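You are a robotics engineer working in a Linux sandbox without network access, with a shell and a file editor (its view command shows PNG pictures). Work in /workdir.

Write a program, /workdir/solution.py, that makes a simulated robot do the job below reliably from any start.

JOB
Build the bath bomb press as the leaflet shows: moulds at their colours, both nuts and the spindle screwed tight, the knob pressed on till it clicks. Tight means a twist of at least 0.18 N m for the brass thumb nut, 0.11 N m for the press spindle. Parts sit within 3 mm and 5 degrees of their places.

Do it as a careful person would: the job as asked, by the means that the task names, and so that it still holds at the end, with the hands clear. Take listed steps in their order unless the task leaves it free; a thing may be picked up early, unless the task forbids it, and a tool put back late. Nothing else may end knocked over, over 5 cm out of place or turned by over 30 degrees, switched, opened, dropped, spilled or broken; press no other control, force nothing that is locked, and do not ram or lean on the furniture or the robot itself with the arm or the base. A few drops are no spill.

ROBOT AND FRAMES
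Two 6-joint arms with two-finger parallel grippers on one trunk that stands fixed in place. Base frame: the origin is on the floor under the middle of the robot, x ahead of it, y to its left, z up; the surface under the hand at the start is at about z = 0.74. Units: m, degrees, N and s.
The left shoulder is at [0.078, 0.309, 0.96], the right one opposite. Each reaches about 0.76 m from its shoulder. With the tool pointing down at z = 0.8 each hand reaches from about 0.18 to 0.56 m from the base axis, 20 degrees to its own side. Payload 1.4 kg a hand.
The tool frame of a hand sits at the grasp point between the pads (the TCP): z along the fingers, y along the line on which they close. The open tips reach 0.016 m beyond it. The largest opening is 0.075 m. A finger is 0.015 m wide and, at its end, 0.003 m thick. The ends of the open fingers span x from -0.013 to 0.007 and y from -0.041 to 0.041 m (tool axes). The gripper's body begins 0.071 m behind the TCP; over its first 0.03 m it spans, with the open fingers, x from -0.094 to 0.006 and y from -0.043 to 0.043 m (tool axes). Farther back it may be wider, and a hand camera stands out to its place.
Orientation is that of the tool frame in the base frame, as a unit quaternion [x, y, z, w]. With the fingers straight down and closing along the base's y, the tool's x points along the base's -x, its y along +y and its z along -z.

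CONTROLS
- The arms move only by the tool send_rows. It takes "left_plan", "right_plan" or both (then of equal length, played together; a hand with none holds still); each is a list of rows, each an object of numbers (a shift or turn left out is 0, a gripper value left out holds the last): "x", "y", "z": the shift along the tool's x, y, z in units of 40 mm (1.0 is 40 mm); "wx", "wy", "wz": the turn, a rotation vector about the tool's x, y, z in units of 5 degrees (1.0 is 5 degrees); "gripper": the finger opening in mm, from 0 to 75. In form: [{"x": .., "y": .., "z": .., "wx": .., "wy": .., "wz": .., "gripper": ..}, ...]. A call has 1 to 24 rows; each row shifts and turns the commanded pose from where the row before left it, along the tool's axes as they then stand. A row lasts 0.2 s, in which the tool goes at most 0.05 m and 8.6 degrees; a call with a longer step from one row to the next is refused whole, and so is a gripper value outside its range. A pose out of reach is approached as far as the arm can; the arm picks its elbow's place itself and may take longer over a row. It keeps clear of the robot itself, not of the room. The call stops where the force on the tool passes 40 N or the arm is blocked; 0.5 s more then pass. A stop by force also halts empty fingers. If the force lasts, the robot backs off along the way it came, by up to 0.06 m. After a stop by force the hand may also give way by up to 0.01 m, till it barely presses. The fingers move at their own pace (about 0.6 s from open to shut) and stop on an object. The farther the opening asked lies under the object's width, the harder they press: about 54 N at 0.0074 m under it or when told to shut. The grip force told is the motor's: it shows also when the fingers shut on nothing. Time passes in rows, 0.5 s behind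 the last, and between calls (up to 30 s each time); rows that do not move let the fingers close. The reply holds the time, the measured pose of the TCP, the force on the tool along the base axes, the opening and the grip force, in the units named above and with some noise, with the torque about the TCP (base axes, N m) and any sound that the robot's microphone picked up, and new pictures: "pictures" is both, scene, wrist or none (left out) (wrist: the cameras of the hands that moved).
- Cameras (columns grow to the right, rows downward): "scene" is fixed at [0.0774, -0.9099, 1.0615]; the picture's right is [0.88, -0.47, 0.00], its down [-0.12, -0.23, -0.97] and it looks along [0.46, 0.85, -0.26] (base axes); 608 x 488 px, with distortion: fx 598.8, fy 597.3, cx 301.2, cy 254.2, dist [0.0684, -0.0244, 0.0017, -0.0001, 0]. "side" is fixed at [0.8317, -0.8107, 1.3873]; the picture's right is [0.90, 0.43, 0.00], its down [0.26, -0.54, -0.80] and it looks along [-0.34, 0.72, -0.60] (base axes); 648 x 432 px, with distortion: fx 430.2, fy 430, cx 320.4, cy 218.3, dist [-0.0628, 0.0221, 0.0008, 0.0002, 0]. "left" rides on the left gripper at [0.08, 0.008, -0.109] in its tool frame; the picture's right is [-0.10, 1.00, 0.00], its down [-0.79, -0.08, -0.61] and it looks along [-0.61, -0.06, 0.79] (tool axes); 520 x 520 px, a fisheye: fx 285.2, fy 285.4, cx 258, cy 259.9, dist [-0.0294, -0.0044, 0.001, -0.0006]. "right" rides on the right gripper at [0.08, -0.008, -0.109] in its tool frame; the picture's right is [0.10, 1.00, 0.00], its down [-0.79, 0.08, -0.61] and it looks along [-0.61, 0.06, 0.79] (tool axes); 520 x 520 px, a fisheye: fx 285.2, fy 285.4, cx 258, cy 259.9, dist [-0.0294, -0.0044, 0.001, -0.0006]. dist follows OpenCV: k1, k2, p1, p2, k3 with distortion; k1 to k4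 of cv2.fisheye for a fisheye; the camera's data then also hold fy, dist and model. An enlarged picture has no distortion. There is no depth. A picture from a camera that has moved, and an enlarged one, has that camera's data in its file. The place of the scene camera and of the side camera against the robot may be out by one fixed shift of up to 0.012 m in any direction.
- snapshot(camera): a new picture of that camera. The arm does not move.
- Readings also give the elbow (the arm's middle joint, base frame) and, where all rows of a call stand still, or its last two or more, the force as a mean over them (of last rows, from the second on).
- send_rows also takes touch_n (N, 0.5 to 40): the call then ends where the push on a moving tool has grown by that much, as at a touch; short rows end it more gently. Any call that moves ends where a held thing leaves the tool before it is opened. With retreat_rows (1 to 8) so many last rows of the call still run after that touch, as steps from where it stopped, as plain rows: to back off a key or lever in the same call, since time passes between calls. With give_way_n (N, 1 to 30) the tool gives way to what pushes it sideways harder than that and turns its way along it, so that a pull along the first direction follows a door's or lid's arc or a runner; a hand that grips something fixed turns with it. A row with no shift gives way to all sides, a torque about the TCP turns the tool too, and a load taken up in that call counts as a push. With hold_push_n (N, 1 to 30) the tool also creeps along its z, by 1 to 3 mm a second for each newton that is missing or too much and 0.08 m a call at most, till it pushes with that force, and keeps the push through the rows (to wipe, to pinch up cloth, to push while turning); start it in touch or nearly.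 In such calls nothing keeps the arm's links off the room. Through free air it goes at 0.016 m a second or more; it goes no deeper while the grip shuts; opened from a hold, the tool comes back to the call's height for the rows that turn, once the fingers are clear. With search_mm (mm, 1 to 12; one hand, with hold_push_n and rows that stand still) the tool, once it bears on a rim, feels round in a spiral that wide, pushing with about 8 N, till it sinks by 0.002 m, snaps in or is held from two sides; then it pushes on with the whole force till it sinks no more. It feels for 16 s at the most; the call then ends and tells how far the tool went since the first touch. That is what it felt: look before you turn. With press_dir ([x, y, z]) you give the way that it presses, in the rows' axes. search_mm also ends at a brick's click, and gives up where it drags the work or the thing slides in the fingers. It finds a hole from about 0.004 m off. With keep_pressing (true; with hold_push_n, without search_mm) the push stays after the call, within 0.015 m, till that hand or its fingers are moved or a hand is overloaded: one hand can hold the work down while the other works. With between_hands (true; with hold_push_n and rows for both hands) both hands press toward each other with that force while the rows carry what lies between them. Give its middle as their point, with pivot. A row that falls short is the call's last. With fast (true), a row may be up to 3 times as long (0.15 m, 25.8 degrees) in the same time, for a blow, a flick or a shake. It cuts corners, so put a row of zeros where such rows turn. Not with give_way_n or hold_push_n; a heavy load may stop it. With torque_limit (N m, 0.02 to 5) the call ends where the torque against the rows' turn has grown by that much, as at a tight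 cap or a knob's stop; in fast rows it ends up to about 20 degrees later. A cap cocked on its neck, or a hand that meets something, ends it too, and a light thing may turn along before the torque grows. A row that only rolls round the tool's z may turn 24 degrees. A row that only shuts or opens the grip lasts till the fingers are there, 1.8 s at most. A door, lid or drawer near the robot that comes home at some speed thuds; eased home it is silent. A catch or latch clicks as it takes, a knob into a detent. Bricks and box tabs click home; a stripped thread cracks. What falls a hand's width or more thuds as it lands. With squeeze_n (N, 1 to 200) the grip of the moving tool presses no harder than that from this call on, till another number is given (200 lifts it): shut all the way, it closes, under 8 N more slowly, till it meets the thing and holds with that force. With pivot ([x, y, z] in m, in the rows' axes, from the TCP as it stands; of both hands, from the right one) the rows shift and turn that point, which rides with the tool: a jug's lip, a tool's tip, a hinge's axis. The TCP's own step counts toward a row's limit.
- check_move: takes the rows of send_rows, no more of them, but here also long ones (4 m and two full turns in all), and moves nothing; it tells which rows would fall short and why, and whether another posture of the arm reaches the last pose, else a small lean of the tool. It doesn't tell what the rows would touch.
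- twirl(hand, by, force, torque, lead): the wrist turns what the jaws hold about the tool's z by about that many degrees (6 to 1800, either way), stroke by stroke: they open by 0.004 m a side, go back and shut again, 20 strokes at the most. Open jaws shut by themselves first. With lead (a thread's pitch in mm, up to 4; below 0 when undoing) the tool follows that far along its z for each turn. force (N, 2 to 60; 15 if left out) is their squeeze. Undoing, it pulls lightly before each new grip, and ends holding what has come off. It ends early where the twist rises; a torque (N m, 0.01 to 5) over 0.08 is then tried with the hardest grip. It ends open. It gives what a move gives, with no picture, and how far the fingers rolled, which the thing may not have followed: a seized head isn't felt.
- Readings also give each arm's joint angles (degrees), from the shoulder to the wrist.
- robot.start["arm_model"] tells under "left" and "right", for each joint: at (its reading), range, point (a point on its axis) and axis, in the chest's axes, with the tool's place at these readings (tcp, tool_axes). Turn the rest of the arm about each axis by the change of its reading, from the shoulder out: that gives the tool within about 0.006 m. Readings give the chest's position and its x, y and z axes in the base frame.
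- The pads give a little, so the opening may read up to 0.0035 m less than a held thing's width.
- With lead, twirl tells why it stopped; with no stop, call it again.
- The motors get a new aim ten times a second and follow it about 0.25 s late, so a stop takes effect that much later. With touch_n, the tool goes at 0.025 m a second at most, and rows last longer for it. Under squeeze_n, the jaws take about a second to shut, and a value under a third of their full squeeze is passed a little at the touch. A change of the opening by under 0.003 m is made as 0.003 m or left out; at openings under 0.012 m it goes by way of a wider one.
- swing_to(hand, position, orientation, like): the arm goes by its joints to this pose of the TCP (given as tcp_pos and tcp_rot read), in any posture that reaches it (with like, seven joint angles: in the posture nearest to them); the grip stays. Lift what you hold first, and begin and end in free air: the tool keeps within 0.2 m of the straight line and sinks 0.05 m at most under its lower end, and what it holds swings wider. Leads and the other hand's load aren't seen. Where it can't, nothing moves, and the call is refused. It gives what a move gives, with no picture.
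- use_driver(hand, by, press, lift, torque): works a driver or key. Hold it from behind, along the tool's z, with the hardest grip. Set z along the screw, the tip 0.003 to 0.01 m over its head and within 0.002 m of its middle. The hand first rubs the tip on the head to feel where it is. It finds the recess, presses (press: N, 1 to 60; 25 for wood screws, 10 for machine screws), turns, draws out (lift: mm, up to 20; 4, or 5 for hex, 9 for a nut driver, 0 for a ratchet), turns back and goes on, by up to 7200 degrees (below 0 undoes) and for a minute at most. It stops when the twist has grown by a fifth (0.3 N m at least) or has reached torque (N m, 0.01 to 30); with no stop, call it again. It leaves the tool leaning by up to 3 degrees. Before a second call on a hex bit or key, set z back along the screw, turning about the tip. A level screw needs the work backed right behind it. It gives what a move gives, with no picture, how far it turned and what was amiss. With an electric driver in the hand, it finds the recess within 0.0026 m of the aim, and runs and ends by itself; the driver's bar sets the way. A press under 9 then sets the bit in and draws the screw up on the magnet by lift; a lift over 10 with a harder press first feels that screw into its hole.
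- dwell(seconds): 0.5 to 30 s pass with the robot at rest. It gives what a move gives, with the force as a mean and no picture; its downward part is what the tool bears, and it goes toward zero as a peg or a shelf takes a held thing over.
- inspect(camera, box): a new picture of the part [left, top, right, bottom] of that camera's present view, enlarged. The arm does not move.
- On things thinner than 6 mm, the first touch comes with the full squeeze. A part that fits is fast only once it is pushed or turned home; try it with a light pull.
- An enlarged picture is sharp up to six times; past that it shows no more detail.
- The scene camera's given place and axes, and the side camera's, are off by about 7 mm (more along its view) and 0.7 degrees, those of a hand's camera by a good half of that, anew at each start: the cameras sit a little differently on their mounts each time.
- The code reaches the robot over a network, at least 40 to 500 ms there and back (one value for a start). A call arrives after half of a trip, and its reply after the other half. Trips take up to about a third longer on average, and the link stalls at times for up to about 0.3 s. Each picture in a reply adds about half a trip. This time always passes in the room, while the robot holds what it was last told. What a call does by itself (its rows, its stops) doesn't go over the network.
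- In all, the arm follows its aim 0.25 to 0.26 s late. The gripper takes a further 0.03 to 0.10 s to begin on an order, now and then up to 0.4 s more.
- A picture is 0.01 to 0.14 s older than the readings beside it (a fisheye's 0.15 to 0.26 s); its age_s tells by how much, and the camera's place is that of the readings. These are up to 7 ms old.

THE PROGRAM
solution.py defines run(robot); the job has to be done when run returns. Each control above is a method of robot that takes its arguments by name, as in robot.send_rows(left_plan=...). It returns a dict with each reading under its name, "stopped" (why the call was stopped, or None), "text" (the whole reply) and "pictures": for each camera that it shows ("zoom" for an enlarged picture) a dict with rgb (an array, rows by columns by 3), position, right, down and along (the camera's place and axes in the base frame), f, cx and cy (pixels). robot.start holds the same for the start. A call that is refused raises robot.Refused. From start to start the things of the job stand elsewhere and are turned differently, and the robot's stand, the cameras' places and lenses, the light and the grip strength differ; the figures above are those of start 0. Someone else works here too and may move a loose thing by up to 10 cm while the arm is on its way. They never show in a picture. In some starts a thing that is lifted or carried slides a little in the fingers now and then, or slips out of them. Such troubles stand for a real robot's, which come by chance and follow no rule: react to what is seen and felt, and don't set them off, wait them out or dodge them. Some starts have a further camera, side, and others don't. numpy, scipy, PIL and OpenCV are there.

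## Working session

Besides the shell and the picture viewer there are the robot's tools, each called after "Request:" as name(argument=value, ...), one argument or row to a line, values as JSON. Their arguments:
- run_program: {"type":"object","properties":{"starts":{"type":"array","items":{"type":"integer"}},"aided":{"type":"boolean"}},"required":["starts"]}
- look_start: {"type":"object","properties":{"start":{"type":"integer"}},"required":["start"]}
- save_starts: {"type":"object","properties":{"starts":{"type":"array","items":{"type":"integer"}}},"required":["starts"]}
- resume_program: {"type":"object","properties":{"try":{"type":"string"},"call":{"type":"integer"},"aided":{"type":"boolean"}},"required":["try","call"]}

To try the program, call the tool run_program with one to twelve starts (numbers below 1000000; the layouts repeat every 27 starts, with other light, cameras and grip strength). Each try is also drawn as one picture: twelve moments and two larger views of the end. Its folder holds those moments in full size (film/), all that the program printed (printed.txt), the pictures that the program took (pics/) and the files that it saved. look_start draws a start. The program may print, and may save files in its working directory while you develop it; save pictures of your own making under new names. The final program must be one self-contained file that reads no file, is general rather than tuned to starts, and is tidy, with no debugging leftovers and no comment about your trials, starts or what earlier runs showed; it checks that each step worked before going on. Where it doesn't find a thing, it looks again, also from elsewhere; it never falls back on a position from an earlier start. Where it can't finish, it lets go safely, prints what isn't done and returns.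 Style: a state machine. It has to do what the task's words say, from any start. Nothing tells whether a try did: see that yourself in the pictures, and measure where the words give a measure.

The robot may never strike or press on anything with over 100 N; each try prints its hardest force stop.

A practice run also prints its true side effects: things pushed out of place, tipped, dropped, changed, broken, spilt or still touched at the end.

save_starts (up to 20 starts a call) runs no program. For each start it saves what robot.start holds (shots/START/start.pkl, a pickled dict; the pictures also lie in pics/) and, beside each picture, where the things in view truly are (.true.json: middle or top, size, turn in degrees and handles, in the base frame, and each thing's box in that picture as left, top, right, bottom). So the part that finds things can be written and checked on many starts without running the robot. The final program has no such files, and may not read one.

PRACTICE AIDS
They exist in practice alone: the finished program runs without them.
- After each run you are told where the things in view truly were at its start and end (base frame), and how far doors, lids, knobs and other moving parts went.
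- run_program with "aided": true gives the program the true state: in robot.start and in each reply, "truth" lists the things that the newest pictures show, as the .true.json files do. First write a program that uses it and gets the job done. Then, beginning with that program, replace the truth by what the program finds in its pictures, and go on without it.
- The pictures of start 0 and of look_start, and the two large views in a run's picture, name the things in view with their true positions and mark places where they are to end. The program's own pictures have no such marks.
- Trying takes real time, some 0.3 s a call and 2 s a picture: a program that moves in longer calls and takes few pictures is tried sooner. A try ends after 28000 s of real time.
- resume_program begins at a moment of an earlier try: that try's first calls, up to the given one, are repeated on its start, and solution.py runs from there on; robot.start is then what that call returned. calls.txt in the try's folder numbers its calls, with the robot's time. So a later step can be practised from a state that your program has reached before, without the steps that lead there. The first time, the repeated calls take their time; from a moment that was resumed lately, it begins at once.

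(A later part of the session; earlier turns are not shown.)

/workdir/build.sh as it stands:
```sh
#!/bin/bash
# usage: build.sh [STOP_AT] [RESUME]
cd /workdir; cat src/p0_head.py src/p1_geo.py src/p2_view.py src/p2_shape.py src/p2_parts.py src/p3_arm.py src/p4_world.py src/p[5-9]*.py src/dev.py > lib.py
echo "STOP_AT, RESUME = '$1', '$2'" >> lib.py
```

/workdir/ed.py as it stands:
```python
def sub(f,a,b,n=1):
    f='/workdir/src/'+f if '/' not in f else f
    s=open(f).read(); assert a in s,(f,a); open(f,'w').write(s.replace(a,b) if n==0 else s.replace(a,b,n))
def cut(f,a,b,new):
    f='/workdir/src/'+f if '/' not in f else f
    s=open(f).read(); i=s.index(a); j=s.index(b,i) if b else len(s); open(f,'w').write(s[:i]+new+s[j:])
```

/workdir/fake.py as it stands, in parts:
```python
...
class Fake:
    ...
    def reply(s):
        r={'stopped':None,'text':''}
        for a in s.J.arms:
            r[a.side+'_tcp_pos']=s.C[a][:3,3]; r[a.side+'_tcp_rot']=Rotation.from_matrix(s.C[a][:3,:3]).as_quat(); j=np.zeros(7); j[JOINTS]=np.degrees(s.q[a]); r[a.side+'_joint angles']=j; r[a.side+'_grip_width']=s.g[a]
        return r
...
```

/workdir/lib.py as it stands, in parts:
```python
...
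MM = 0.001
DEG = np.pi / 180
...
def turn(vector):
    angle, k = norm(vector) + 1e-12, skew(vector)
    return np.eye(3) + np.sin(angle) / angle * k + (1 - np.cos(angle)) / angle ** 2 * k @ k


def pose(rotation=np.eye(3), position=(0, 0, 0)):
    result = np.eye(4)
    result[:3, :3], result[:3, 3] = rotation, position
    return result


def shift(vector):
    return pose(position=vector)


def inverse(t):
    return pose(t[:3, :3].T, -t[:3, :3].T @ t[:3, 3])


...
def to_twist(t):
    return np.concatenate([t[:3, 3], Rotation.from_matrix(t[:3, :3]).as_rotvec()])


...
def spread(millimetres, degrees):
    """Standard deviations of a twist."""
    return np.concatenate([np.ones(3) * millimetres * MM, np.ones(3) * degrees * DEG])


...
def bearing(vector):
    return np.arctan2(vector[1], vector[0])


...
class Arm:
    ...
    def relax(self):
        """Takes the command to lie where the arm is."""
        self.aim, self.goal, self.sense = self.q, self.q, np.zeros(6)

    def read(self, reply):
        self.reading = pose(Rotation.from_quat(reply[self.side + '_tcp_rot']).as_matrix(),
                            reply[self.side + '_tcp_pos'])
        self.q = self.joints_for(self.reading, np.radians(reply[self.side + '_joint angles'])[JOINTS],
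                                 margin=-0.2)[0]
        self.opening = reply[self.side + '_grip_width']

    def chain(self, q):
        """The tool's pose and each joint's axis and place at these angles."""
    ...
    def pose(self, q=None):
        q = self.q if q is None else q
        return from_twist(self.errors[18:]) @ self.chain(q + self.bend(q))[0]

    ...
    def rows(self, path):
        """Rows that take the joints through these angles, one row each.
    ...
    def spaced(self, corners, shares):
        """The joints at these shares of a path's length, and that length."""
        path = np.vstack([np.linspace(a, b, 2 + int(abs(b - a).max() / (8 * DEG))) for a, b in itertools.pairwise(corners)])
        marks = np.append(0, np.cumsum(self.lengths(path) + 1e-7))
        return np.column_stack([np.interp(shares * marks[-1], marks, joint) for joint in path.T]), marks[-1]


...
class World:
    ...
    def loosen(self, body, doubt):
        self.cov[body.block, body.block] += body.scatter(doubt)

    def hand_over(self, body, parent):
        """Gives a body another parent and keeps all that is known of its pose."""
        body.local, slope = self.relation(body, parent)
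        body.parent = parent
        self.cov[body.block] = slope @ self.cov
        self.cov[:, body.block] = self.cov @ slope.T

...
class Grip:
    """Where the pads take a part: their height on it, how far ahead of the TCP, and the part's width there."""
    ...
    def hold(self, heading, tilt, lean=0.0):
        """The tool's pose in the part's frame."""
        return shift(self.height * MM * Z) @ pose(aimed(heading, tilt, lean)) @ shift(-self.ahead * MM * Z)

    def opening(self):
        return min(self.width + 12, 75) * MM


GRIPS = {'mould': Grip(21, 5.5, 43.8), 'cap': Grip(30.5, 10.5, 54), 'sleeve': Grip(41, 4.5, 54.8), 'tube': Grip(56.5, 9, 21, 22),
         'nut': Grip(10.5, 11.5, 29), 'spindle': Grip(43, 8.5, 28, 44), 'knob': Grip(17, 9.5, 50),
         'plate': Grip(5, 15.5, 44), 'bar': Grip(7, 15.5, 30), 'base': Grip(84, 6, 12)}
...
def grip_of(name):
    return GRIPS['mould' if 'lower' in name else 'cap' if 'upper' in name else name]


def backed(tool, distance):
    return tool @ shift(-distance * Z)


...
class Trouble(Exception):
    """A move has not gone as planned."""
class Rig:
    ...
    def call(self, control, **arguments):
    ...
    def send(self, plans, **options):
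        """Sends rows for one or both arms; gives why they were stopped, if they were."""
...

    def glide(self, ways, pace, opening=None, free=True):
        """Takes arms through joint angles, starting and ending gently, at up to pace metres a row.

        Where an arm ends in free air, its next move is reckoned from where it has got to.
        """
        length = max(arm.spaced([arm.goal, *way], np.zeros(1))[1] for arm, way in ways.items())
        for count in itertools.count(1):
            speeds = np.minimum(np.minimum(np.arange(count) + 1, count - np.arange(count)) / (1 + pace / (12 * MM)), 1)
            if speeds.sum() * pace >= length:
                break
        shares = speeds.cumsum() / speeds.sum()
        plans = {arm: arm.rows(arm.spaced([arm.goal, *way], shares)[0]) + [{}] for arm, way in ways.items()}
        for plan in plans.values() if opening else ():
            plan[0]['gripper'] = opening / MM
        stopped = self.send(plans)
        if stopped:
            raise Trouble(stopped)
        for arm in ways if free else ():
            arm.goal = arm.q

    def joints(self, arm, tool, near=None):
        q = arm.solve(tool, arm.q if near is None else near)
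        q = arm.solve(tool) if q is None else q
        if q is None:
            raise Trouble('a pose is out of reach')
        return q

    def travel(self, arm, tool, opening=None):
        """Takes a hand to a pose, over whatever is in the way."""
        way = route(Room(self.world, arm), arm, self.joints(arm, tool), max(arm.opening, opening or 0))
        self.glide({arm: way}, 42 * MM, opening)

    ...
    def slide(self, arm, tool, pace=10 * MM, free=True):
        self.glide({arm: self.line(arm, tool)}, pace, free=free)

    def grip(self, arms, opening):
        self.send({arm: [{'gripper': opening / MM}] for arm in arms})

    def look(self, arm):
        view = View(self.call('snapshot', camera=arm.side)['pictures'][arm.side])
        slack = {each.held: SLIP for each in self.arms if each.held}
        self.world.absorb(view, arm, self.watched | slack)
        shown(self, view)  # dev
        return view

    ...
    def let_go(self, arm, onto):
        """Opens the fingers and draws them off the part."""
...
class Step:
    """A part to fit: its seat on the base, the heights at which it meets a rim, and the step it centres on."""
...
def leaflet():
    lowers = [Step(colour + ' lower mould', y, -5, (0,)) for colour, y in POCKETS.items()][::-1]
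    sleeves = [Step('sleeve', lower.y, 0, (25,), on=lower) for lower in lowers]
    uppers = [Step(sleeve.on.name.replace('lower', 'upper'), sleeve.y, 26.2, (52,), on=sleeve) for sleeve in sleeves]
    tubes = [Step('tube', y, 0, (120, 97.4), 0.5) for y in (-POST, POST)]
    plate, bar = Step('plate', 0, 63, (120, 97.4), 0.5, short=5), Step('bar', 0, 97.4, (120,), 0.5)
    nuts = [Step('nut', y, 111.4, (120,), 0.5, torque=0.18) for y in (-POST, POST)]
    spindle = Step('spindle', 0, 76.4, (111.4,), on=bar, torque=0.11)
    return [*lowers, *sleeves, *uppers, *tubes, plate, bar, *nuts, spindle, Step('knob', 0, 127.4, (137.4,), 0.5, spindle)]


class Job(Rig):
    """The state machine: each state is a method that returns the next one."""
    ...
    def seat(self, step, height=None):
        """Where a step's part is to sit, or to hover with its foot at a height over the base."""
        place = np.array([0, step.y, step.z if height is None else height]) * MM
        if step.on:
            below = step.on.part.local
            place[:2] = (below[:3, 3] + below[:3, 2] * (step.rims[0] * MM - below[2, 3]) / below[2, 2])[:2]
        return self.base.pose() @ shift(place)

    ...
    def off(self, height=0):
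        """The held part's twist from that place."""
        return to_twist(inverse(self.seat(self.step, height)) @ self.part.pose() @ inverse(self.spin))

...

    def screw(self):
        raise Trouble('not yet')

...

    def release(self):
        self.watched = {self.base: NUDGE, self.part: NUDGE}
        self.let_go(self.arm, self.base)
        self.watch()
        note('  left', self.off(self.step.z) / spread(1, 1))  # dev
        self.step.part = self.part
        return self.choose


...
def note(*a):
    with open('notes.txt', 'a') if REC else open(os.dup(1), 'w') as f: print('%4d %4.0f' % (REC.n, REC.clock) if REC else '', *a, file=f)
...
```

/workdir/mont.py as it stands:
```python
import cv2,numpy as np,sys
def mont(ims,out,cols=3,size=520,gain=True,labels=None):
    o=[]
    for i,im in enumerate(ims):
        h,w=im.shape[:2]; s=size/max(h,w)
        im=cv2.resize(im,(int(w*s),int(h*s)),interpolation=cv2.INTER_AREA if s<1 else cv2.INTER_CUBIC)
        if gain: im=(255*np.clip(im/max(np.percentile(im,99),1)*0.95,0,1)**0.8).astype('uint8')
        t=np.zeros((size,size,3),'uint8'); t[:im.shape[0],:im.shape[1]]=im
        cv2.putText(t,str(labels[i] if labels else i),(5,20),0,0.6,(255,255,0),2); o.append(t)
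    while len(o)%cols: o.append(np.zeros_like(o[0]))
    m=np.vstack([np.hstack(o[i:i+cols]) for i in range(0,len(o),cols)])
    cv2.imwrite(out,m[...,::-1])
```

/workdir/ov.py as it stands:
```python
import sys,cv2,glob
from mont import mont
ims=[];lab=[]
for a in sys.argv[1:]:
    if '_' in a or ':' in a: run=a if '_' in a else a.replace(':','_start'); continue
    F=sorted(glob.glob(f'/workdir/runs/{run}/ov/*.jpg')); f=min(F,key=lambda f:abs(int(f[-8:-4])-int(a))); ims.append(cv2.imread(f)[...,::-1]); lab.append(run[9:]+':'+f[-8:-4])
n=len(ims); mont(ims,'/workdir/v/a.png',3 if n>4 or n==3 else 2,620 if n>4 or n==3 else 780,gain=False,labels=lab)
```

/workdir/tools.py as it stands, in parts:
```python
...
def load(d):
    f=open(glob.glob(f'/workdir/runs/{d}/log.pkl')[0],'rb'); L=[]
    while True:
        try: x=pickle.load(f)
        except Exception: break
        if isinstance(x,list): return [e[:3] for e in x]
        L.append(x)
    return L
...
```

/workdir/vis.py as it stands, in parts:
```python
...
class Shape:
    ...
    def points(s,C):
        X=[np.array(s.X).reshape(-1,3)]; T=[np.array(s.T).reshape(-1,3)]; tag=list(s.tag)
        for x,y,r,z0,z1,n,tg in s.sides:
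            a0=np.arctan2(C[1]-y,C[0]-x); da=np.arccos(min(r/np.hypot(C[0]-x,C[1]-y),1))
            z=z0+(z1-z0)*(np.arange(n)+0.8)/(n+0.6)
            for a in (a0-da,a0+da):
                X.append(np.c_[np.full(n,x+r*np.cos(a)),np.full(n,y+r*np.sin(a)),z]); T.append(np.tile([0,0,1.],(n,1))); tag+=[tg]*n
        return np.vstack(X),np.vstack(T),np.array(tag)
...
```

```bash
cd /workdir; python - <<'E'
from ed import *
sub('p6_rig.py','''    def glide(self, ways, pace, opening=None, free=True):''','''    def glide(self, ways, pace, opening=None, free=True, **options):''')
sub('p6_rig.py','''        stopped = self.send(plans)
        if stopped:
            raise Trouble(stopped)
        for arm in ways if free else ():
            arm.goal = arm.q
''','''        stopped = self.send(plans, **options)
        if stopped and not ('torque_limit' in options and 'torque' in stopped):
            raise Trouble(stopped)
        for arm in ways if free else ():
            arm.goal = arm.q
        return stopped
''')
sub('p6_rig.py','(1 + pace / (12 * MM))','min(1 + pace / (12 * MM), 2 if options.get("fast") else 5)')
sub('p6_rig.py','''    def grip(self, arms, opening):
        self.send({arm: [{'gripper': opening / MM}] for arm in arms})''','''    def grip(self, arms, opening, squeeze=200):
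        self.send({arm: [{'gripper': opening / MM}] for arm in arms}, squeeze_n=squeeze)''')
sub('p3_arm.py',"""        self.opening = reply[self.side + '_grip_width']
""","""        self.opening = reply[self.side + '_grip_width']
        self.twist = reply[self.side + '_ft_torque'][2]
""")
sub('p5_plan.py',"'spindle': Grip(43, 8.5, 28, 44)","'spindle': Grip(46, 9.5, 28, 44)")
cut('p7_job.py','    def screw(self):','    def release','''    def wound(self, roll, height):
        """The tool's pose upright on a screwed part, turned clockwise by roll from facing outward."""
        place = self.seat(self.step, height)
        outward = bearing(place[:3, :3].T @ (place[:3, 3] - self.arm.points[0]))
        return place @ grip_of(self.step.name).hold(outward - roll * DEG, 0)

    def wind(self, rolls, heights, pace, **options):
        way = [self.arm.q]
        for roll, height in zip(rolls, heights):
            way.append(self.joints(self.arm, self.wound(roll, height), way[-1]))
        return self.glide({self.arm: way[1:]}, pace, **options)

    def screw(self):
        arm, part, step, grip = self.arm, self.part, self.step, grip_of(self.step.name)
        rolls = np.linspace(-100, 100, 21) - self.joints(arm, self.wound(0, step.z))[5] / DEG
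        if arm.held and part.local[2, 2] > -0.99:
            self.let_go(arm, self.base)
            self.look(arm)
            self.travel(arm, backed(self.wound(rolls[0], self.off()[2] / MM), 25 * MM), grip.opening())
            self.slide(arm, self.wound(rolls[0], self.off()[2] / MM))
        for stroke in range(25):
            self.look(arm)
            height = self.off()[2] / MM
            note('  stroke', stroke, self.off(step.z) / spread(1, 1), to_twist(inverse(self.wound(rolls[0], height)) @ arm.pose()) / spread(1, 1))  # dev
            self.grip([arm], 0, 12)
            stopped = self.wind(rolls, height - 1 - np.linspace(0, 1, 21), 130 * MM, free=False, fast=True, torque_limit=0.15)
            note('   turned', stopped, arm.twist, arm.opening, arm.q[5] / DEG, (arm.aim - arm.q)[5] / DEG)  # dev
            if arm.held:
                arm.held = None
                self.world.hand_over(part, self.base)
            if stopped or abs(arm.twist) > 0.1:
                break
            part.local = shift(-0.7 * MM * Z) @ part.local
            self.world.loosen(part, spread((0.1, 0.1, 0.4), 0.1))
            self.grip([arm], grip.opening())
            self.wind(rolls[::-1], np.full(21, height - 0.7), 130 * MM, fast=True)
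        return self.tighten

    def tighten(self):
        raise Trouble('not yet')

    def press(self):
        raise Trouble('not yet')

''')
E
./build.sh "" /workdir/runs/012_start0/st/0242.pkl; cp lib.py solution.py; echo "SKIP=('mould','sleeve')" >> solution.py
```

```text
(no output)
```

Request:
resume_program(
  try="012_start0",
  call=242,
)

```text
start 0: the program ran to its end; ended at 504 s after 58 calls; force stops 0; side effects: press nut is still touched; picture: runs/014_start0/film.png
truly, at the start (base frame, m): press base middle [0.469, -0.068, 0.81], turned -90.0 degrees; pink lower mould middle [0.444, 0.207, 0.759], turned -95.0 degrees; mould sleeve middle [0.701, 0.364, 0.766], turned 21.0 degrees; pink upper mould middle [0.535, 0.283, 0.762], turned -95.0 degrees; yellow lower mould middle [0.459, 0.374, 0.759], turned -95.0 degrees; mould sleeve middle [0.619, 0.275, 0.77], turned -95.0 degrees; yellow upper mould middle [0.527, 0.199, 0.762], turned -95.0 degrees; teal lower mould middle [0.451, 0.29, 0.759], turned -95.0 degrees; mould sleeve middle [0.611, 0.192, 0.77], turned -95.0 degrees; teal upper mould middle [0.542, 0.367, 0.762], turned -95.0 degrees; wide press plate middle [0.59, -0.07, 0.761], turned -90.0 degrees; red head bar middle [0.657, -0.07, 0.763], turned -90.0 degrees; stop tube middle [0.56, -0.3, 0.775], turned -90.0 degrees; stop tube middle [0.454, -0.524, 0.771], turned 98.0 degrees; brass thumb nut middle [0.48, -0.295, 0.751], turned -90.0 degrees; brass thumb nut middle [0.509, -0.35, 0.751], turned -150.0 degrees
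truly, at the end (base frame, m): press base middle [0.297, 0.008, 0.81], turned -87.0 degrees; pink lower mould middle [0.444, 0.207, 0.759], turned -95.0 degrees; mould sleeve middle [0.701, 0.364, 0.766], turned 21.0 degrees; pink upper mould middle [0.535, 0.283, 0.762], turned -95.0 degrees; yellow lower mould middle [0.459, 0.374, 0.759], turned -95.0 degrees; mould sleeve middle [0.619, 0.275, 0.77], turned -95.0 degrees; yellow upper mould middle [0.527, 0.199, 0.762], turned -95.0 degrees; teal lower mould middle [0.451, 0.29, 0.759], turned -95.0 degrees; mould sleeve middle [0.611, 0.192, 0.77], turned -95.0 degrees; teal upper mould middle [0.542, 0.367, 0.762], turned -95.0 degrees; wide press plate middle [0.303, 0.008, 0.828], turned -88.0 degrees; red head bar middle [0.303, 0.009, 0.862], turned -87.0 degrees; stop tube middle [0.309, -0.128, 0.791], turned -58.0 degrees; stop tube middle [0.296, 0.146, 0.791], turned -156.0 degrees; brass thumb nut middle [0.309, -0.128, 0.877], turned 35.0 degrees; brass thumb nut middle [0.509, -0.35, 0.751], turned -150.0 degrees
Traceback (most recent call last):
  File "solution.py", line 1665, in run
    state = state()
  File "solution.py", line 1579, in tighten
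    raise Trouble('not yet')
<run_path>.Trouble: not yet
```

```bash
cd /workdir; cat runs/014_start0/notes.txt | cut -c1-200
```

```text
 242    0 == screw nut right
 243    0     look r base:0.73 plate:0.27 bar:0.47 nut:0.89
 243    0   stroke 0 [-0.46  0.04  5.97 -0.11 -0.5  -0.12] [-0.26  0.37 -0.4   0.19 -0.53 -2.76]
 245  397    turned None 0.03 0.0288 91.06545975412007 0.23000674340264504
 248  401     look r base:0.72 plate:0.18
 248  401   stroke 1 [ -0.61   0.51   5.54   1.27  -1.57 157.4 ] [ 0.54 -1.47 -0.64  0.08 -0.12 -0.1 ]
 250  407    turned None 0.05 0.0285 91.23052968393685 0.32423132891382345
 253  411     look r base:0.72 plate:0.20
 253  411   stroke 2 [ -0.64   0.45   4.85   1.01  -1.39 157.4 ] [ 0.99  1.11  0.37 -0.02  0.06 -0.14]
 255  417    turned None 0.03 0.0288 91.88698866323742 -0.023173571960637566
 258  421     look r base:0.68 plate:0.19
 258  421   stroke 3 [ -0.63   0.41   4.47   0.88  -1.23 157.39] [-1.57 -1.83 -0.39  0.08  0.05 -0.1 ]
 260  427    turned None 0.02 0.0288 91.22862659940444 0.3900936939060167
 263  431     look r base:0.71 plate:0.19
 263  431   stroke 4 [ -0.6    0.4    3.72   0.71  -1.09 157.4 ] [ 0.97  0.64  0.64 -0.01 -0.04  0.27]
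 265  436    turned None 0.08 0.0285 91.46853257238456 0.08819186083147942
 268  441     look r base:0.70 plate:0.19
 268  441   stroke 5 [ -0.62   0.36   3.11   0.55  -0.96 157.39] [-0.64  0.13  0.64 -0.04  0.23 -0.06]
 270  446    turned None 0.05 0.0288 91.3696280513053 -0.0012575428492955512
 273  450     look r base:0.65 plate:0.21
 273  450   stroke 6 [ -0.64   0.3    2.14   0.36  -0.85 157.4 ] [ 0.89 -0.42 -0.96  0.15 -0.28 -0.25]
 275  456    turned None 0.0 0.0288 91.57312797704478 0.3804543029550118
 278  460     look r base:0.73 plate:0.19
 278  460   stroke 7 [ -0.66   0.3    1.6    0.18  -0.67 157.4 ] [-0.97  0.1  -0.48 -0.19  0.04  0.01]
 280  467    turned None 0.04 0.0282 91.38996946854546 0.3478856817774925
 283  471   shifted base [-0.62  0.99  0.13  0.04  0.1   0.32] 0.68 0.76
 283  471     look r base:0.76 plate:0.18 bar:0.46
 283  471   stroke 8 [ -0.72   0.25   0.94  -0.02  -0.54 157.41] [1.34 0.11 0.53 0.26 0.1  0.14]
 285  476    turned None 0.06 0.0291 91.60647902831187 0.2102643652828379
 288  480     look r base:0.66 plate:0.19
 288  480   stroke 9 [ -0.79   0.2    0.22  -0.24  -0.45 157.41] [-0.19  0.13 -0.05 -0.23  0.1   0.04]
 290  486    turned None -0.01 0.0282 91.54099259741615 0.14589813640730329
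 293  490     look r base:0.73 plate:0.19
 293  490   stroke 10 [ -0.83   0.24  -0.3   -0.43  -0.38 157.41] [-0.46 -1.15 -0.96  0.13  0.07  0.08]
 295  496    turned None -0.02 0.0285 91.04393425892633 0.42780831964918853
 298  500     look r base:0.72 plate:0.19
 298  500   stroke 11 [ -0.87   0.16  -1.25  -0.6   -0.3  157.42] [ 1.03 -0.05  0.97 -0.21 -0.17  0.04]
 300  504   stopped: stopped in row 3 (right hand): the torque grew by the amount asked; the commanded pose is now the measured one
 300  504    turned stopped in row 3 (right hand): the torque grew by the amount asked; the commanded pose is now the measured one -0.06 0.0291 -77.29474715742671 0.0
 300  504 == tighten nut right
 300  504 Traceback (most recent call last):
  File "solution.py", line 1665, in run
    state = state()
  File "solution.py", line 1579, in tighten
    raise Trouble('not yet')
<run_path>.Trouble: not yet
```

```bash
cd /workdir; python - <<'E'
from ed import *
sub('p6_rig.py','''        plans = {arm: arm.rows(arm.spaced([arm.goal, *way], shares)[0]) + [{}] for arm, way in ways.items()}
        for plan in plans.values() if opening else ():
            plan[0]['gripper'] = opening / MM
''','''        first = [] if opening is None else [{'gripper': opening / MM}]
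        plans = {arm: first + arm.rows(arm.spaced([arm.goal, *way], shares)[0]) + [{}] for arm, way in ways.items()}
''')
sub('p7_job.py',"Step('bar', 0, 97.4, (120,), 0.5)","Step('bar', 0, 96.2, (120,), 0.8)")
sub('p7_job.py',"Step('nut', y, 111.4, (120,), 0.5,","Step('nut', y, 110.2, (120,), 0.8,")
sub('p7_job.py',"Step('spindle', 0, 76.4, (111.4,)","Step('spindle', 0, 75.2, (110.2,)")
sub('p7_job.py',"Step('knob', 0, 127.4, (137.4,), 0.5, spindle)","Step('knob', 0, 126.2, (136.2,), 0.8, spindle)")
sub('p7_job.py',"(120, 97.4), 0.5","(120, 97), 0.8",0)
cut('p7_job.py','''            self.grip([arm], 0, 12)''','    def release','''            stopped = self.wind(rolls, height - 1 - np.linspace(0, 1, 21), 130 * MM, opening=0, squeeze_n=12, free=False, fast=True, torque_limit=0.15)
            note('   turned', stopped, arm.twist, arm.opening, arm.q[5] / DEG, (arm.aim - arm.q)[5] / DEG)  # dev
            if arm.held:
                arm.held = None
                self.world.hand_over(part, self.base)
            if stopped or abs(arm.twist) > 0.12:
                break
            part.local = shift(-0.7 * MM * Z) @ part.local
            self.world.loosen(part, spread((0.1, 0.1, 0.4), 0.1))
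            self.wind(rolls[::-1], np.full(21, height - 0.7), 130 * MM, opening=grip.opening(), fast=True)
        return self.tighten

    def tighten(self):
        arm = self.arm
        self.grip([arm], 0)
        start = arm.pose()
        for angle in np.arange(2, 60, 2):
            self.slide(arm, start @ pose(turn(angle * DEG * Z)), free=False)
            note('   twist', angle, arm.twist, arm.q[5] / DEG, (arm.aim - arm.q)[5] / DEG)  # dev
            if arm.twist > self.step.torque + 0.2:
                break
        self.slide(arm, arm.pose(), free=False)
        arm.held = self.part
        self.world.hand_over(self.part, arm)
        return self.release

    def press(self):
        arm = self.arm
        note('  before', self.off(self.step.z) / spread(1, 1))  # dev
        for push in (10, 18, 26):
            reply = self.call('send_rows', **{arm.side + '_plan': [{}] * 12}, hold_push_n=push)
            note('  pressed', push, reply['text'].split('chest axes')[1][50:], reply['stopped'], reply[arm.side + '_contact_force'])  # dev
            self.look(arm)
            note('  after', self.off(self.step.z) / spread(1, 1))  # dev
        arm.relax()
        return self.release

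''')
E
./build.sh "" /workdir/runs/014_start0/st/0300.pkl; cp lib.py solution.py; cat >> solution.py <<'E'
SKIP=('mould','sleeve')
_t=Job.tighten
def tighten(self):
    for s,n in zip(self.steps,leaflet()): s.z,s.rims,s.play=n.z,n.rims,n.play
    return _t(self)
Job.tighten=tighten
_b=Job.bring
def bring(self):
    r=_b(self)
    if self.step.name=='spindle': self.call('inspect',camera=self.arm.side,box=[190,190,330,330])
    return r
Job.bring=bring
E
ls runs/014_start0/st; cat runs/014_start0/calls.txt | tail -2
```

```text
0242.pkl
0300.pkl
299 502.9 s send_rows
300 504.2 s send_rows
```

Request:
resume_program(
  try="014_start0",
  call=300,
)

```text
start 0: the program ran to its end; ended at 572 s after 39 calls; force stops 0; side effects: none; picture: runs/015_start0/film.png
truly, at the start (base frame, m): press base middle [0.469, -0.068, 0.81], turned -90.0 degrees; pink lower mould middle [0.444, 0.207, 0.759], turned -95.0 degrees; mould sleeve middle [0.701, 0.364, 0.766], turned 21.0 degrees; pink upper mould middle [0.535, 0.283, 0.762], turned -95.0 degrees; yellow lower mould middle [0.459, 0.374, 0.759], turned -95.0 degrees; mould sleeve middle [0.619, 0.275, 0.77], turned -95.0 degrees; yellow upper mould middle [0.527, 0.199, 0.762], turned -95.0 degrees; teal lower mould middle [0.451, 0.29, 0.759], turned -95.0 degrees; mould sleeve middle [0.611, 0.192, 0.77], turned -95.0 degrees; teal upper mould middle [0.542, 0.367, 0.762], turned -95.0 degrees; wide press plate middle [0.59, -0.07, 0.761], turned -90.0 degrees; red head bar middle [0.657, -0.07, 0.763], turned -90.0 degrees; stop tube middle [0.56, -0.3, 0.775], turned -90.0 degrees; stop tube middle [0.454, -0.524, 0.771], turned 98.0 degrees; brass thumb nut middle [0.48, -0.295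, 0.751], turned -90.0 degrees; brass thumb nut middle [0.509, -0.35, 0.751], turned -150.0 degrees
truly, at the end (base frame, m): press base middle [0.297, 0.008, 0.81], turned -87.0 degrees; pink lower mould middle [0.444, 0.207, 0.759], turned -95.0 degrees; mould sleeve middle [0.701, 0.364, 0.766], turned 21.0 degrees; pink upper mould middle [0.535, 0.283, 0.762], turned -95.0 degrees; yellow lower mould middle [0.459, 0.374, 0.759], turned -95.0 degrees; mould sleeve middle [0.619, 0.275, 0.77], turned -95.0 degrees; yellow upper mould middle [0.527, 0.199, 0.762], turned -95.0 degrees; teal lower mould middle [0.451, 0.29, 0.759], turned -95.0 degrees; mould sleeve middle [0.611, 0.192, 0.77], turned -95.0 degrees; teal upper mould middle [0.542, 0.367, 0.762], turned -95.0 degrees; wide press plate middle [0.303, 0.008, 0.828], turned -88.0 degrees; red head bar middle [0.303, 0.009, 0.862], turned -87.0 degrees; stop tube middle [0.309, -0.128, 0.791], turned -58.0 degrees; stop tube middle [0.296, 0.146, 0.791], turned -156.0 degrees; brass thumb nut middle [0.309, -0.128, 0.877], turned 19.0 degrees; brass thumb nut middle [0.386, 0.005, 0.747], turned -88.0 degrees
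Traceback (most recent call last):
  File "solution.py", line 1681, in run
    state = state()
  File "solution.py", line 1442, in grasp
    raise Trouble(f'the {part.name} is not where it was')
<run_path>.Trouble: the nut is not where it was
```

```bash
cd /workdir; cat runs/015_start0/notes.txt | grep -v "route\|  right 0\.\|  right 1\.\|  left 0\.\|  left 1\.\|look\|align" | cut -c1-170
```

```text
 300    0 == tighten nut right
 302  507    twist 2 0.09 -76.66460001132839 1.6122737285576838
 303  509    twist 4 0.15 -74.3233840102207 1.1956037394057542
 304  510    twist 6 0.13 -72.92976460123867 1.7178530818632323
 305  512    twist 8 0.16 -70.94480500989262 1.6402951022261019
 306  514    twist 10 0.2 -69.81667518732677 2.4113129078316002
 307  515    twist 12 0.29 -67.73772359771706 2.223470558280201
 308  516    twist 14 0.28 -65.95036036885752 2.3193957906370737
 309  518    twist 16 0.31 -64.148291434752 2.3930137722616496
 310  520    twist 18 0.29 -62.377664346124966 2.490692555615218
 311  521    twist 20 0.2 -59.661732991711894 1.6359074763051227
 312  523    twist 22 0.2 -57.70939814493758 1.5377814073553588
 313  524    twist 24 0.2 -56.22357064990221 1.8994476820019937
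 314  526    twist 26 0.21 -54.771080949673454 2.2879593864033296
 315  527    twist 28 0.34 -53.46833306551055 2.8199431293053934
 316  529    twist 30 0.35 -51.60077713950925 2.7810713995993592
 317  530    twist 32 0.6 -50.45251442118024 3.4556673907733666
 318  532 == release nut right
 321  535   left [ -0.8    0.47  -1.19  -0.69   0.84 157.41]
 321  535 == choose nut right
 321  535 == grasp nut right
 323  543   at grasp [  0.63  -0.51 -57.89   0.09   0.26  -0.14]
 325  546   at grasp [ -0.81  -0.03 -26.49   0.03   0.04   0.21]
 327  548   at grasp [ 0.11 -0.16  1.41  0.11 -0.21 -0.17]
 328  550   took nut 27.8
 330  552   in hand [-0.23  0.01 -1.64  0.01  0.17  0.2 ]
 330  552 == set_down nut right
 334  561   set down [-0.5   0.73 -1.91 -0.09 -0.08 -0.  ]
 337  564 == choose nut right
 337  564 == grasp nut right
 339  571 Traceback (most recent call last):
  File "solution.py", line 1681, in run
    state = state()
  File "solution.py", line 1442, in grasp
    raise Trouble(f'the {part.name} is not where it was')
<run_path>.Trouble: the nut is not where it was
```

```bash
cd /workdir; tail -16 runs/015_start0/notes.txt | head -12; python ov.py 015:0 337 339; python - <<'E'
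from tools import *
L=load('015_start0')
for n,k,r in L[1:]:
    x=r['text'].split('chest axes')[-1][55:]
    if n=='send_rows' and x.strip(): print(x)
E
```

```text
 332  557     look r bar:0.31 nut:0.86
 334  561   set down [-0.5   0.73 -1.91 -0.09 -0.08 -0.  ]
 337  564     look r plate:0.36 bar:0.31
 337  564 == choose nut right
 337  564     left 0.48 0.28 -1
 337  564     right 0.48 0.41 -1
 337  564 == grasp nut right
 337  564   route right 0.86 0.0
 339  571     look r base:0.43 nut:0.34
 339  571 Traceback (most recent call last):
  File "solution.py", line 1681, in run
    state = state()
1.0]]
```

View /workdir/v/a.png

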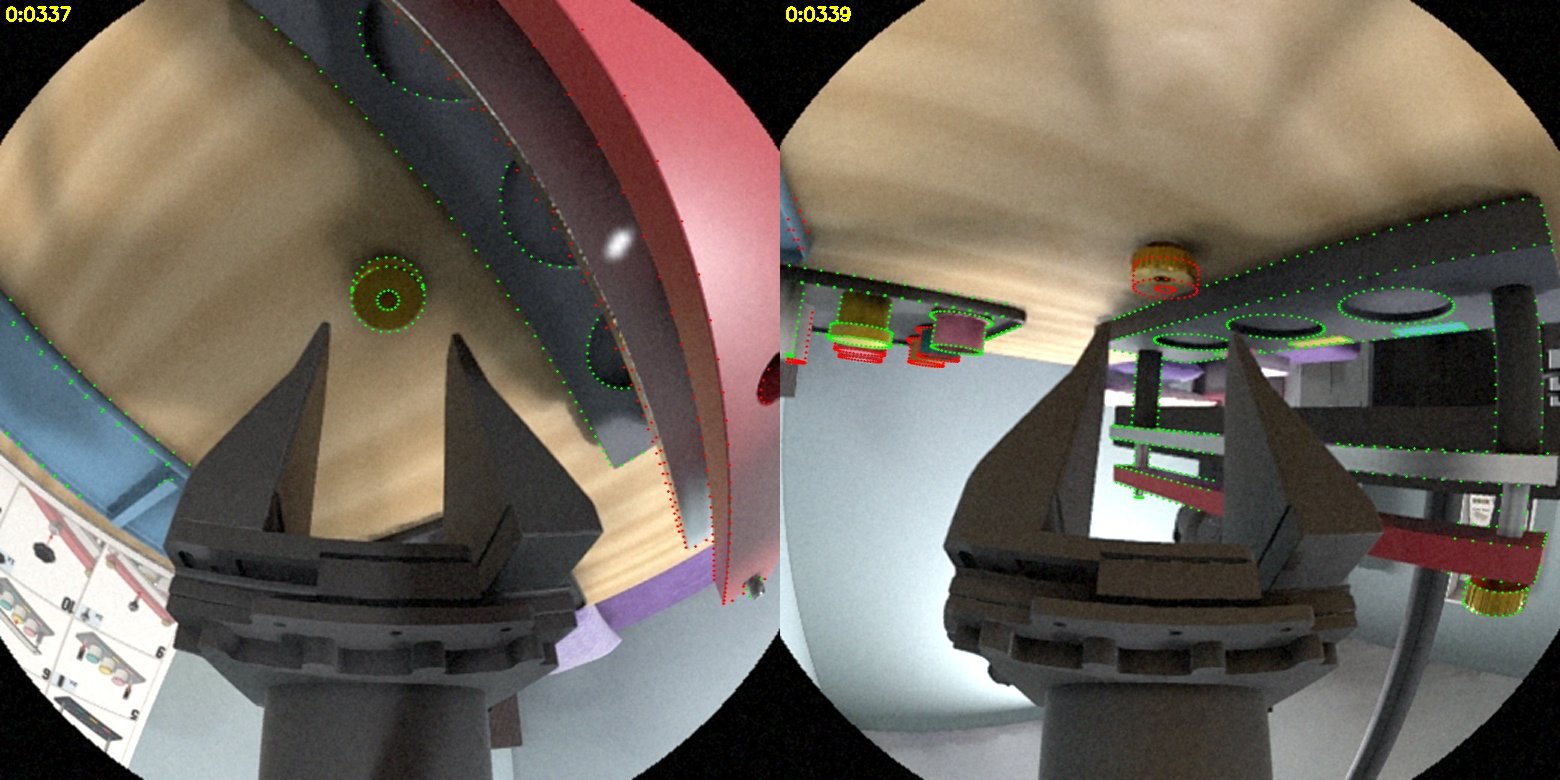

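```bash
cd /workdir; ls; wc -l src/*; cat build.sh; cat ed.py
```

```text
build.sh
cal0.pkl
cal13.pkl
calib.py
dims.py
e6.py
e7.py
ed.py
exp_head.py
fake.py
fing.py
kin.py
lib.py
mont.py
old
ov.py
pics
runs
shapes0.py
shots
solution.py
src
start0
t10.py
t11.py
t12.py
t13.py
t2.py
t3.py
t4.py
t5.py
t6.py
t7.py
t8.py
t9.py
tools.py
truth.py
v
vis.py
   75 src/dev.py
   18 src/p0_head.py
   70 src/p1_geo.py
  165 src/p2_parts.py
  107 src/p2_shape.py
  104 src/p2_view.py
  134 src/p3_arm.py
  357 src/p4_world.py
  174 src/p5_plan.py
  115 src/p6_rig.py
  366 src/p7_job.py
 1685 total
#!/bin/bash
# usage: build.sh [STOP_AT] [RESUME]
cd /workdir; cat src/p0_head.py src/p1_geo.py src/p2_view.py src/p2_shape.py src/p2_parts.py src/p3_arm.py src/p4_world.py src/p[5-9]*.py src/dev.py > lib.py
echo "STOP_AT, RESUME = '$1', '$2'" >> lib.py
def sub(f,a,b,n=1):
    f='/workdir/src/'+f if '/' not in f else f
    s=open(f).read(); assert a in s,(f,a); open(f,'w').write(s.replace(a,b) if n==0 else s.replace(a,b,n))
def cut(f,a,b,new):
    f='/workdir/src/'+f if '/' not in f else f
    s=open(f).read(); i=s.index(a); j=s.index(b,i) if b else len(s); open(f,'w').write(s[:i]+new+s[j:])
```

```bash
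cd /workdir; cat src/p0_head.py src/p1_geo.py src/p2_view.py
```

```text
"""Builds the bath bomb press with two arms, guided by the hand cameras.

One Kalman filter holds the errors of both arms and the poses of all things; it is fed by
fitting the things' outlines to the pictures. A state machine takes the leaflet's steps in
order, checks each one and repeats what has failed. Lengths are metres, angles radians.
"""
import itertools
from dataclasses import dataclass
from functools import cached_property, lru_cache

import cv2
import numpy as np
from scipy.spatial import ConvexHull
from scipy.spatial.transform import Rotation

MM = 0.001
DEG = np.pi / 180
X, Y, Z = np.eye(3)


# ---------------------------------------------------------------- poses

def norm(v):
    return np.sqrt(np.square(v).sum(-1))


def unit(v):
    return v / np.maximum(norm(v), 1e-12)[..., None]


def skew(v):
    return np.array([[0, -v[2], v[1]], [v[2], 0, -v[0]], [-v[1], v[0], 0]])


def turn(vector):
    angle, k = norm(vector) + 1e-12, skew(vector)
    return np.eye(3) + np.sin(angle) / angle * k + (1 - np.cos(angle)) / angle ** 2 * k @ k


def pose(rotation=np.eye(3), position=(0, 0, 0)):
    result = np.eye(4)
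    result[:3, :3], result[:3, 3] = rotation, position
    return result


def shift(vector):
    return pose(position=vector)


def inverse(t):
    return pose(t[:3, :3].T, -t[:3, :3].T @ t[:3, 3])


def carry(t, points):
    return points @ t[:3, :3].T + t[:3, 3]


def from_twist(twist):
    return pose(turn(twist[3:]), twist[:3])


def to_twist(t):
    return np.concatenate([t[:3, 3], Rotation.from_matrix(t[:3, :3]).as_rotvec()])


def adjoint(t):
    result = np.zeros((6, 6))
    result[:3, :3] = result[3:, 3:] = t[:3, :3]
    result[:3, 3:] = skew(t[:3, 3]) @ t[:3, :3]
    return result


def spread(millimetres, degrees):
    """Standard deviations of a twist."""
    return np.concatenate([np.ones(3) * millimetres * MM, np.ones(3) * degrees * DEG])


def wrap(angle, period=2 * np.pi):
    return (angle + period / 2) % period - period / 2


def bearing(vector):
    return np.arctan2(vector[1], vector[0])


def aimed(heading, tilt=0.0, lean=0.0):
    """Tool axes, fingers down: the camera looks along heading, tilt swings the tips that way."""
    return turn(heading * Z) @ turn(lean * X) @ turn(-tilt * Y) @ np.diag([-1.0, 1.0, -1.0])


# ---------------------------------------------------------------- pictures

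GAMMA = 2.2
# Against the grey gripper: log red/green, log blue/green, their spreads, least and most log brightness.
PALETTE = {'pink': (0.61, 0.24, 0.12, 0.05, -9, 9), 'yellow': (0.17, -1.45, 0.06, 0.35, -9, 9),
           'teal': (-1.15, 0.02, 0.3, 0.06, -9, 9), 'red': (0.89, 0.08, 0.12, 0.05, -9, 9),
           'brass': (0.19, -1.0, 0.07, 0.22, -9, 9), 'blue': (-0.33, 0.19, 0.08, 0.05, -9, 9),
           'white': (0.0, -0.02, 0.04, 0.05, 0.55, 9), 'cream': (0.01, -0.1, 0.03, 0.03, 0.4, 9),
           'black': (-0.02, -0.02, 0.07, 0.09, -9, 0.7), 'steel': (-0.06, 0.01, 0.045, 0.04, 0.2, 9)}
COLOURS = list(PALETTE)


class View:
    """A hand camera's picture, plain or enlarged, with its lens."""

    def __init__(self, picture):
        self.rgb = picture['rgb']
        self.size = np.array(self.rgb.shape[1::-1])
        self.focal = np.array([picture['f'], picture.get('fy', picture['f'])])
        self.centre = np.array([picture['cx'], picture['cy']])
        self.fisheye = picture['dist'] if picture.get('model') == 'fisheye' else None
        self.light = cv2.GaussianBlur((self.rgb.astype('float32') + 6) ** GAMMA, (0, 0), 0.7)
        self.charts = {}

    def project(self, points):
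        if self.fisheye is None:
            return points[..., :2] / np.maximum(points[..., 2:], 1e-4) * self.focal + self.centre
        out = norm(points[..., :2]) + 1e-9
        angle = np.arctan2(out, points[..., 2])
        bent = angle * np.polyval([*self.fisheye[::-1], 1], np.minimum(angle ** 2, 2))
        return points[..., :2] * (bent / out)[..., None] * self.focal + self.centre

    def inside(self, pixels, margin=4):
        framed = ((pixels > margin) & (pixels < self.size - 1 - margin)).all(-1)
        return framed if self.fisheye is None else framed & (norm(pixels - self.centre) < self.focal[0] - margin)

    def sample(self, image, pixels):
        flat = pixels.astype('float32').reshape(len(pixels), -1, 2)
        found = cv2.remap(image, flat[..., 0], flat[..., 1], cv2.INTER_LINEAR, borderMode=cv2.BORDER_REPLICATE)
        return found.reshape(pixels.shape[:-1] + (-1,))

    def trace(self, placed, edges):
        """Pixels and normals of edge points, and how a twist of the thing moves them along the normals."""
        points = edges[:, :3]
        pixels = self.project(carry(placed, points))
        moves = np.array([self.project(carry(placed, points + 1e-5 * axis)) - pixels for axis in np.eye(3)]) / 1e-5
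        normals = unit(np.einsum('anb,na->nb', moves, edges[:, 3:]))[:, ::-1] * (-1, 1)
        slope = np.einsum('anb,nb->na', moves, normals)
        return pixels, normals, np.hstack([slope, np.cross(points, slope)])

    def nearest_edges(self, pixels, normals, reach):
        """How far along each normal the picture has an edge, and how strong that is."""
        steps = np.arange(-reach - 1.5, reach + 1.51, 0.5)
        beside = np.array([-1.5, 0, 1.5])[:, None] * (normals[:, None, None, ::-1] * (-1, 1))
        profile = self.sample(self.light, pixels[:, None, None] + steps[:, None, None] * normals[:, None, None] + beside).mean(2)
        rise = norm((profile[:, 4:] - profile[:, :-4]) * profile.mean(1, keepdims=True) ** (0.5 / GAMMA - 1)) / (4 * GAMMA)
        steps, middle = steps[3:-3], rise[:, 1:-1]
        peaks = (middle >= rise[:, :-2]) & (middle > rise[:, 2:]) & (middle > 0.25 * middle.max(1, keepdims=True))
        merit = peaks * np.sqrt(middle) * np.exp(-0.5 * (steps / (0.7 * reach + 0.5)) ** 2)
        best = merit.argmax(1)
        before, top, after = (rise[np.arange(len(best)), best + k] for k in range(3))
        offsets = steps[best] + np.clip(0.25 * (before - after) / np.minimum(before - 2 * top + after, -1e-6), -0.5, 0.5)
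        return offsets, top * peaks.any(1)

    def chart(self, blur):
        """Eight maps of edges by direction, then one map for each colour."""
        if blur not in self.charts:
            if not self.charts:
                self.charts[0] = np.concatenate([edge_maps(self.light), colour_maps(self.light)])
            self.charts[blur] = np.array([cv2.GaussianBlur(layer, (0, 0), blur) for layer in self.charts[0]])
            self.charts[blur][:8] *= np.sqrt(max(blur, 1))
        return self.charts[blur]

    def rate(self, placed, moves, edges, spots, colours, blur):
        """How well the picture shows a thing after each of these twists."""
        normals = self.trace(placed, edges)[1]
        layers = np.concatenate([np.round(np.arctan2(normals[:, 1], normals[:, 0]) * 8 / np.pi).astype(int) % 8, 8 + colours])
        points, chart, rates = np.vstack([edges[:, :3], spots]).astype('float32'), self.chart(blur), []
        for batch in np.array_split(moves, 1 + len(moves) // 1000):
            turned = placed[:3, :3] @ Rotation.from_rotvec(batch[:, 3:]).as_matrix()
            pixels = self.project(points @ turned.transpose(0, 2, 1) + carry(placed, batch[:, None, :3]))
            pixels = np.clip(pixels + 0.5, 0, self.size - 1).astype(int)
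            found = chart[layers, pixels[..., 1], pixels[..., 0]]
            rates.append(found[:, :len(edges)].mean(1) * (0.2 + (found[:, len(edges):].mean(1) if len(spots) else 0.8)))
        return np.concatenate(rates)


def edge_maps(light):
    level = light ** (0.5 / GAMMA)
    across, down = cv2.Sobel(level, cv2.CV_32F, 1, 0) / 8, cv2.Sobel(level, cv2.CV_32F, 0, 1) / 8
    rises = np.array([norm(across * np.cos(a) + down * np.sin(a)) for a in np.arange(8) * np.pi / 8], 'float32')
    rises = np.maximum(rises - np.roll(rises, 4, 0), 0)
    return rises / (rises + 0.4)


def colour_maps(light):
    logs = np.log(light) / GAMMA
    logs -= np.median(logs[395:500:3, 200:330:3], axis=(0, 1))
    red, blue, level = logs[..., 0] - logs[..., 1], logs[..., 2] - logs[..., 1], logs.mean(2)
    return np.array([np.clip(0.5 + 3 * np.minimum(level - least, most - level), 0, 1)
                     / (1 + ((((red - r) / dr) ** 2 + ((blue - b) / db) ** 2) / 7) ** 2)
                     for r, b, dr, db, least, most in PALETTE.values()])
```

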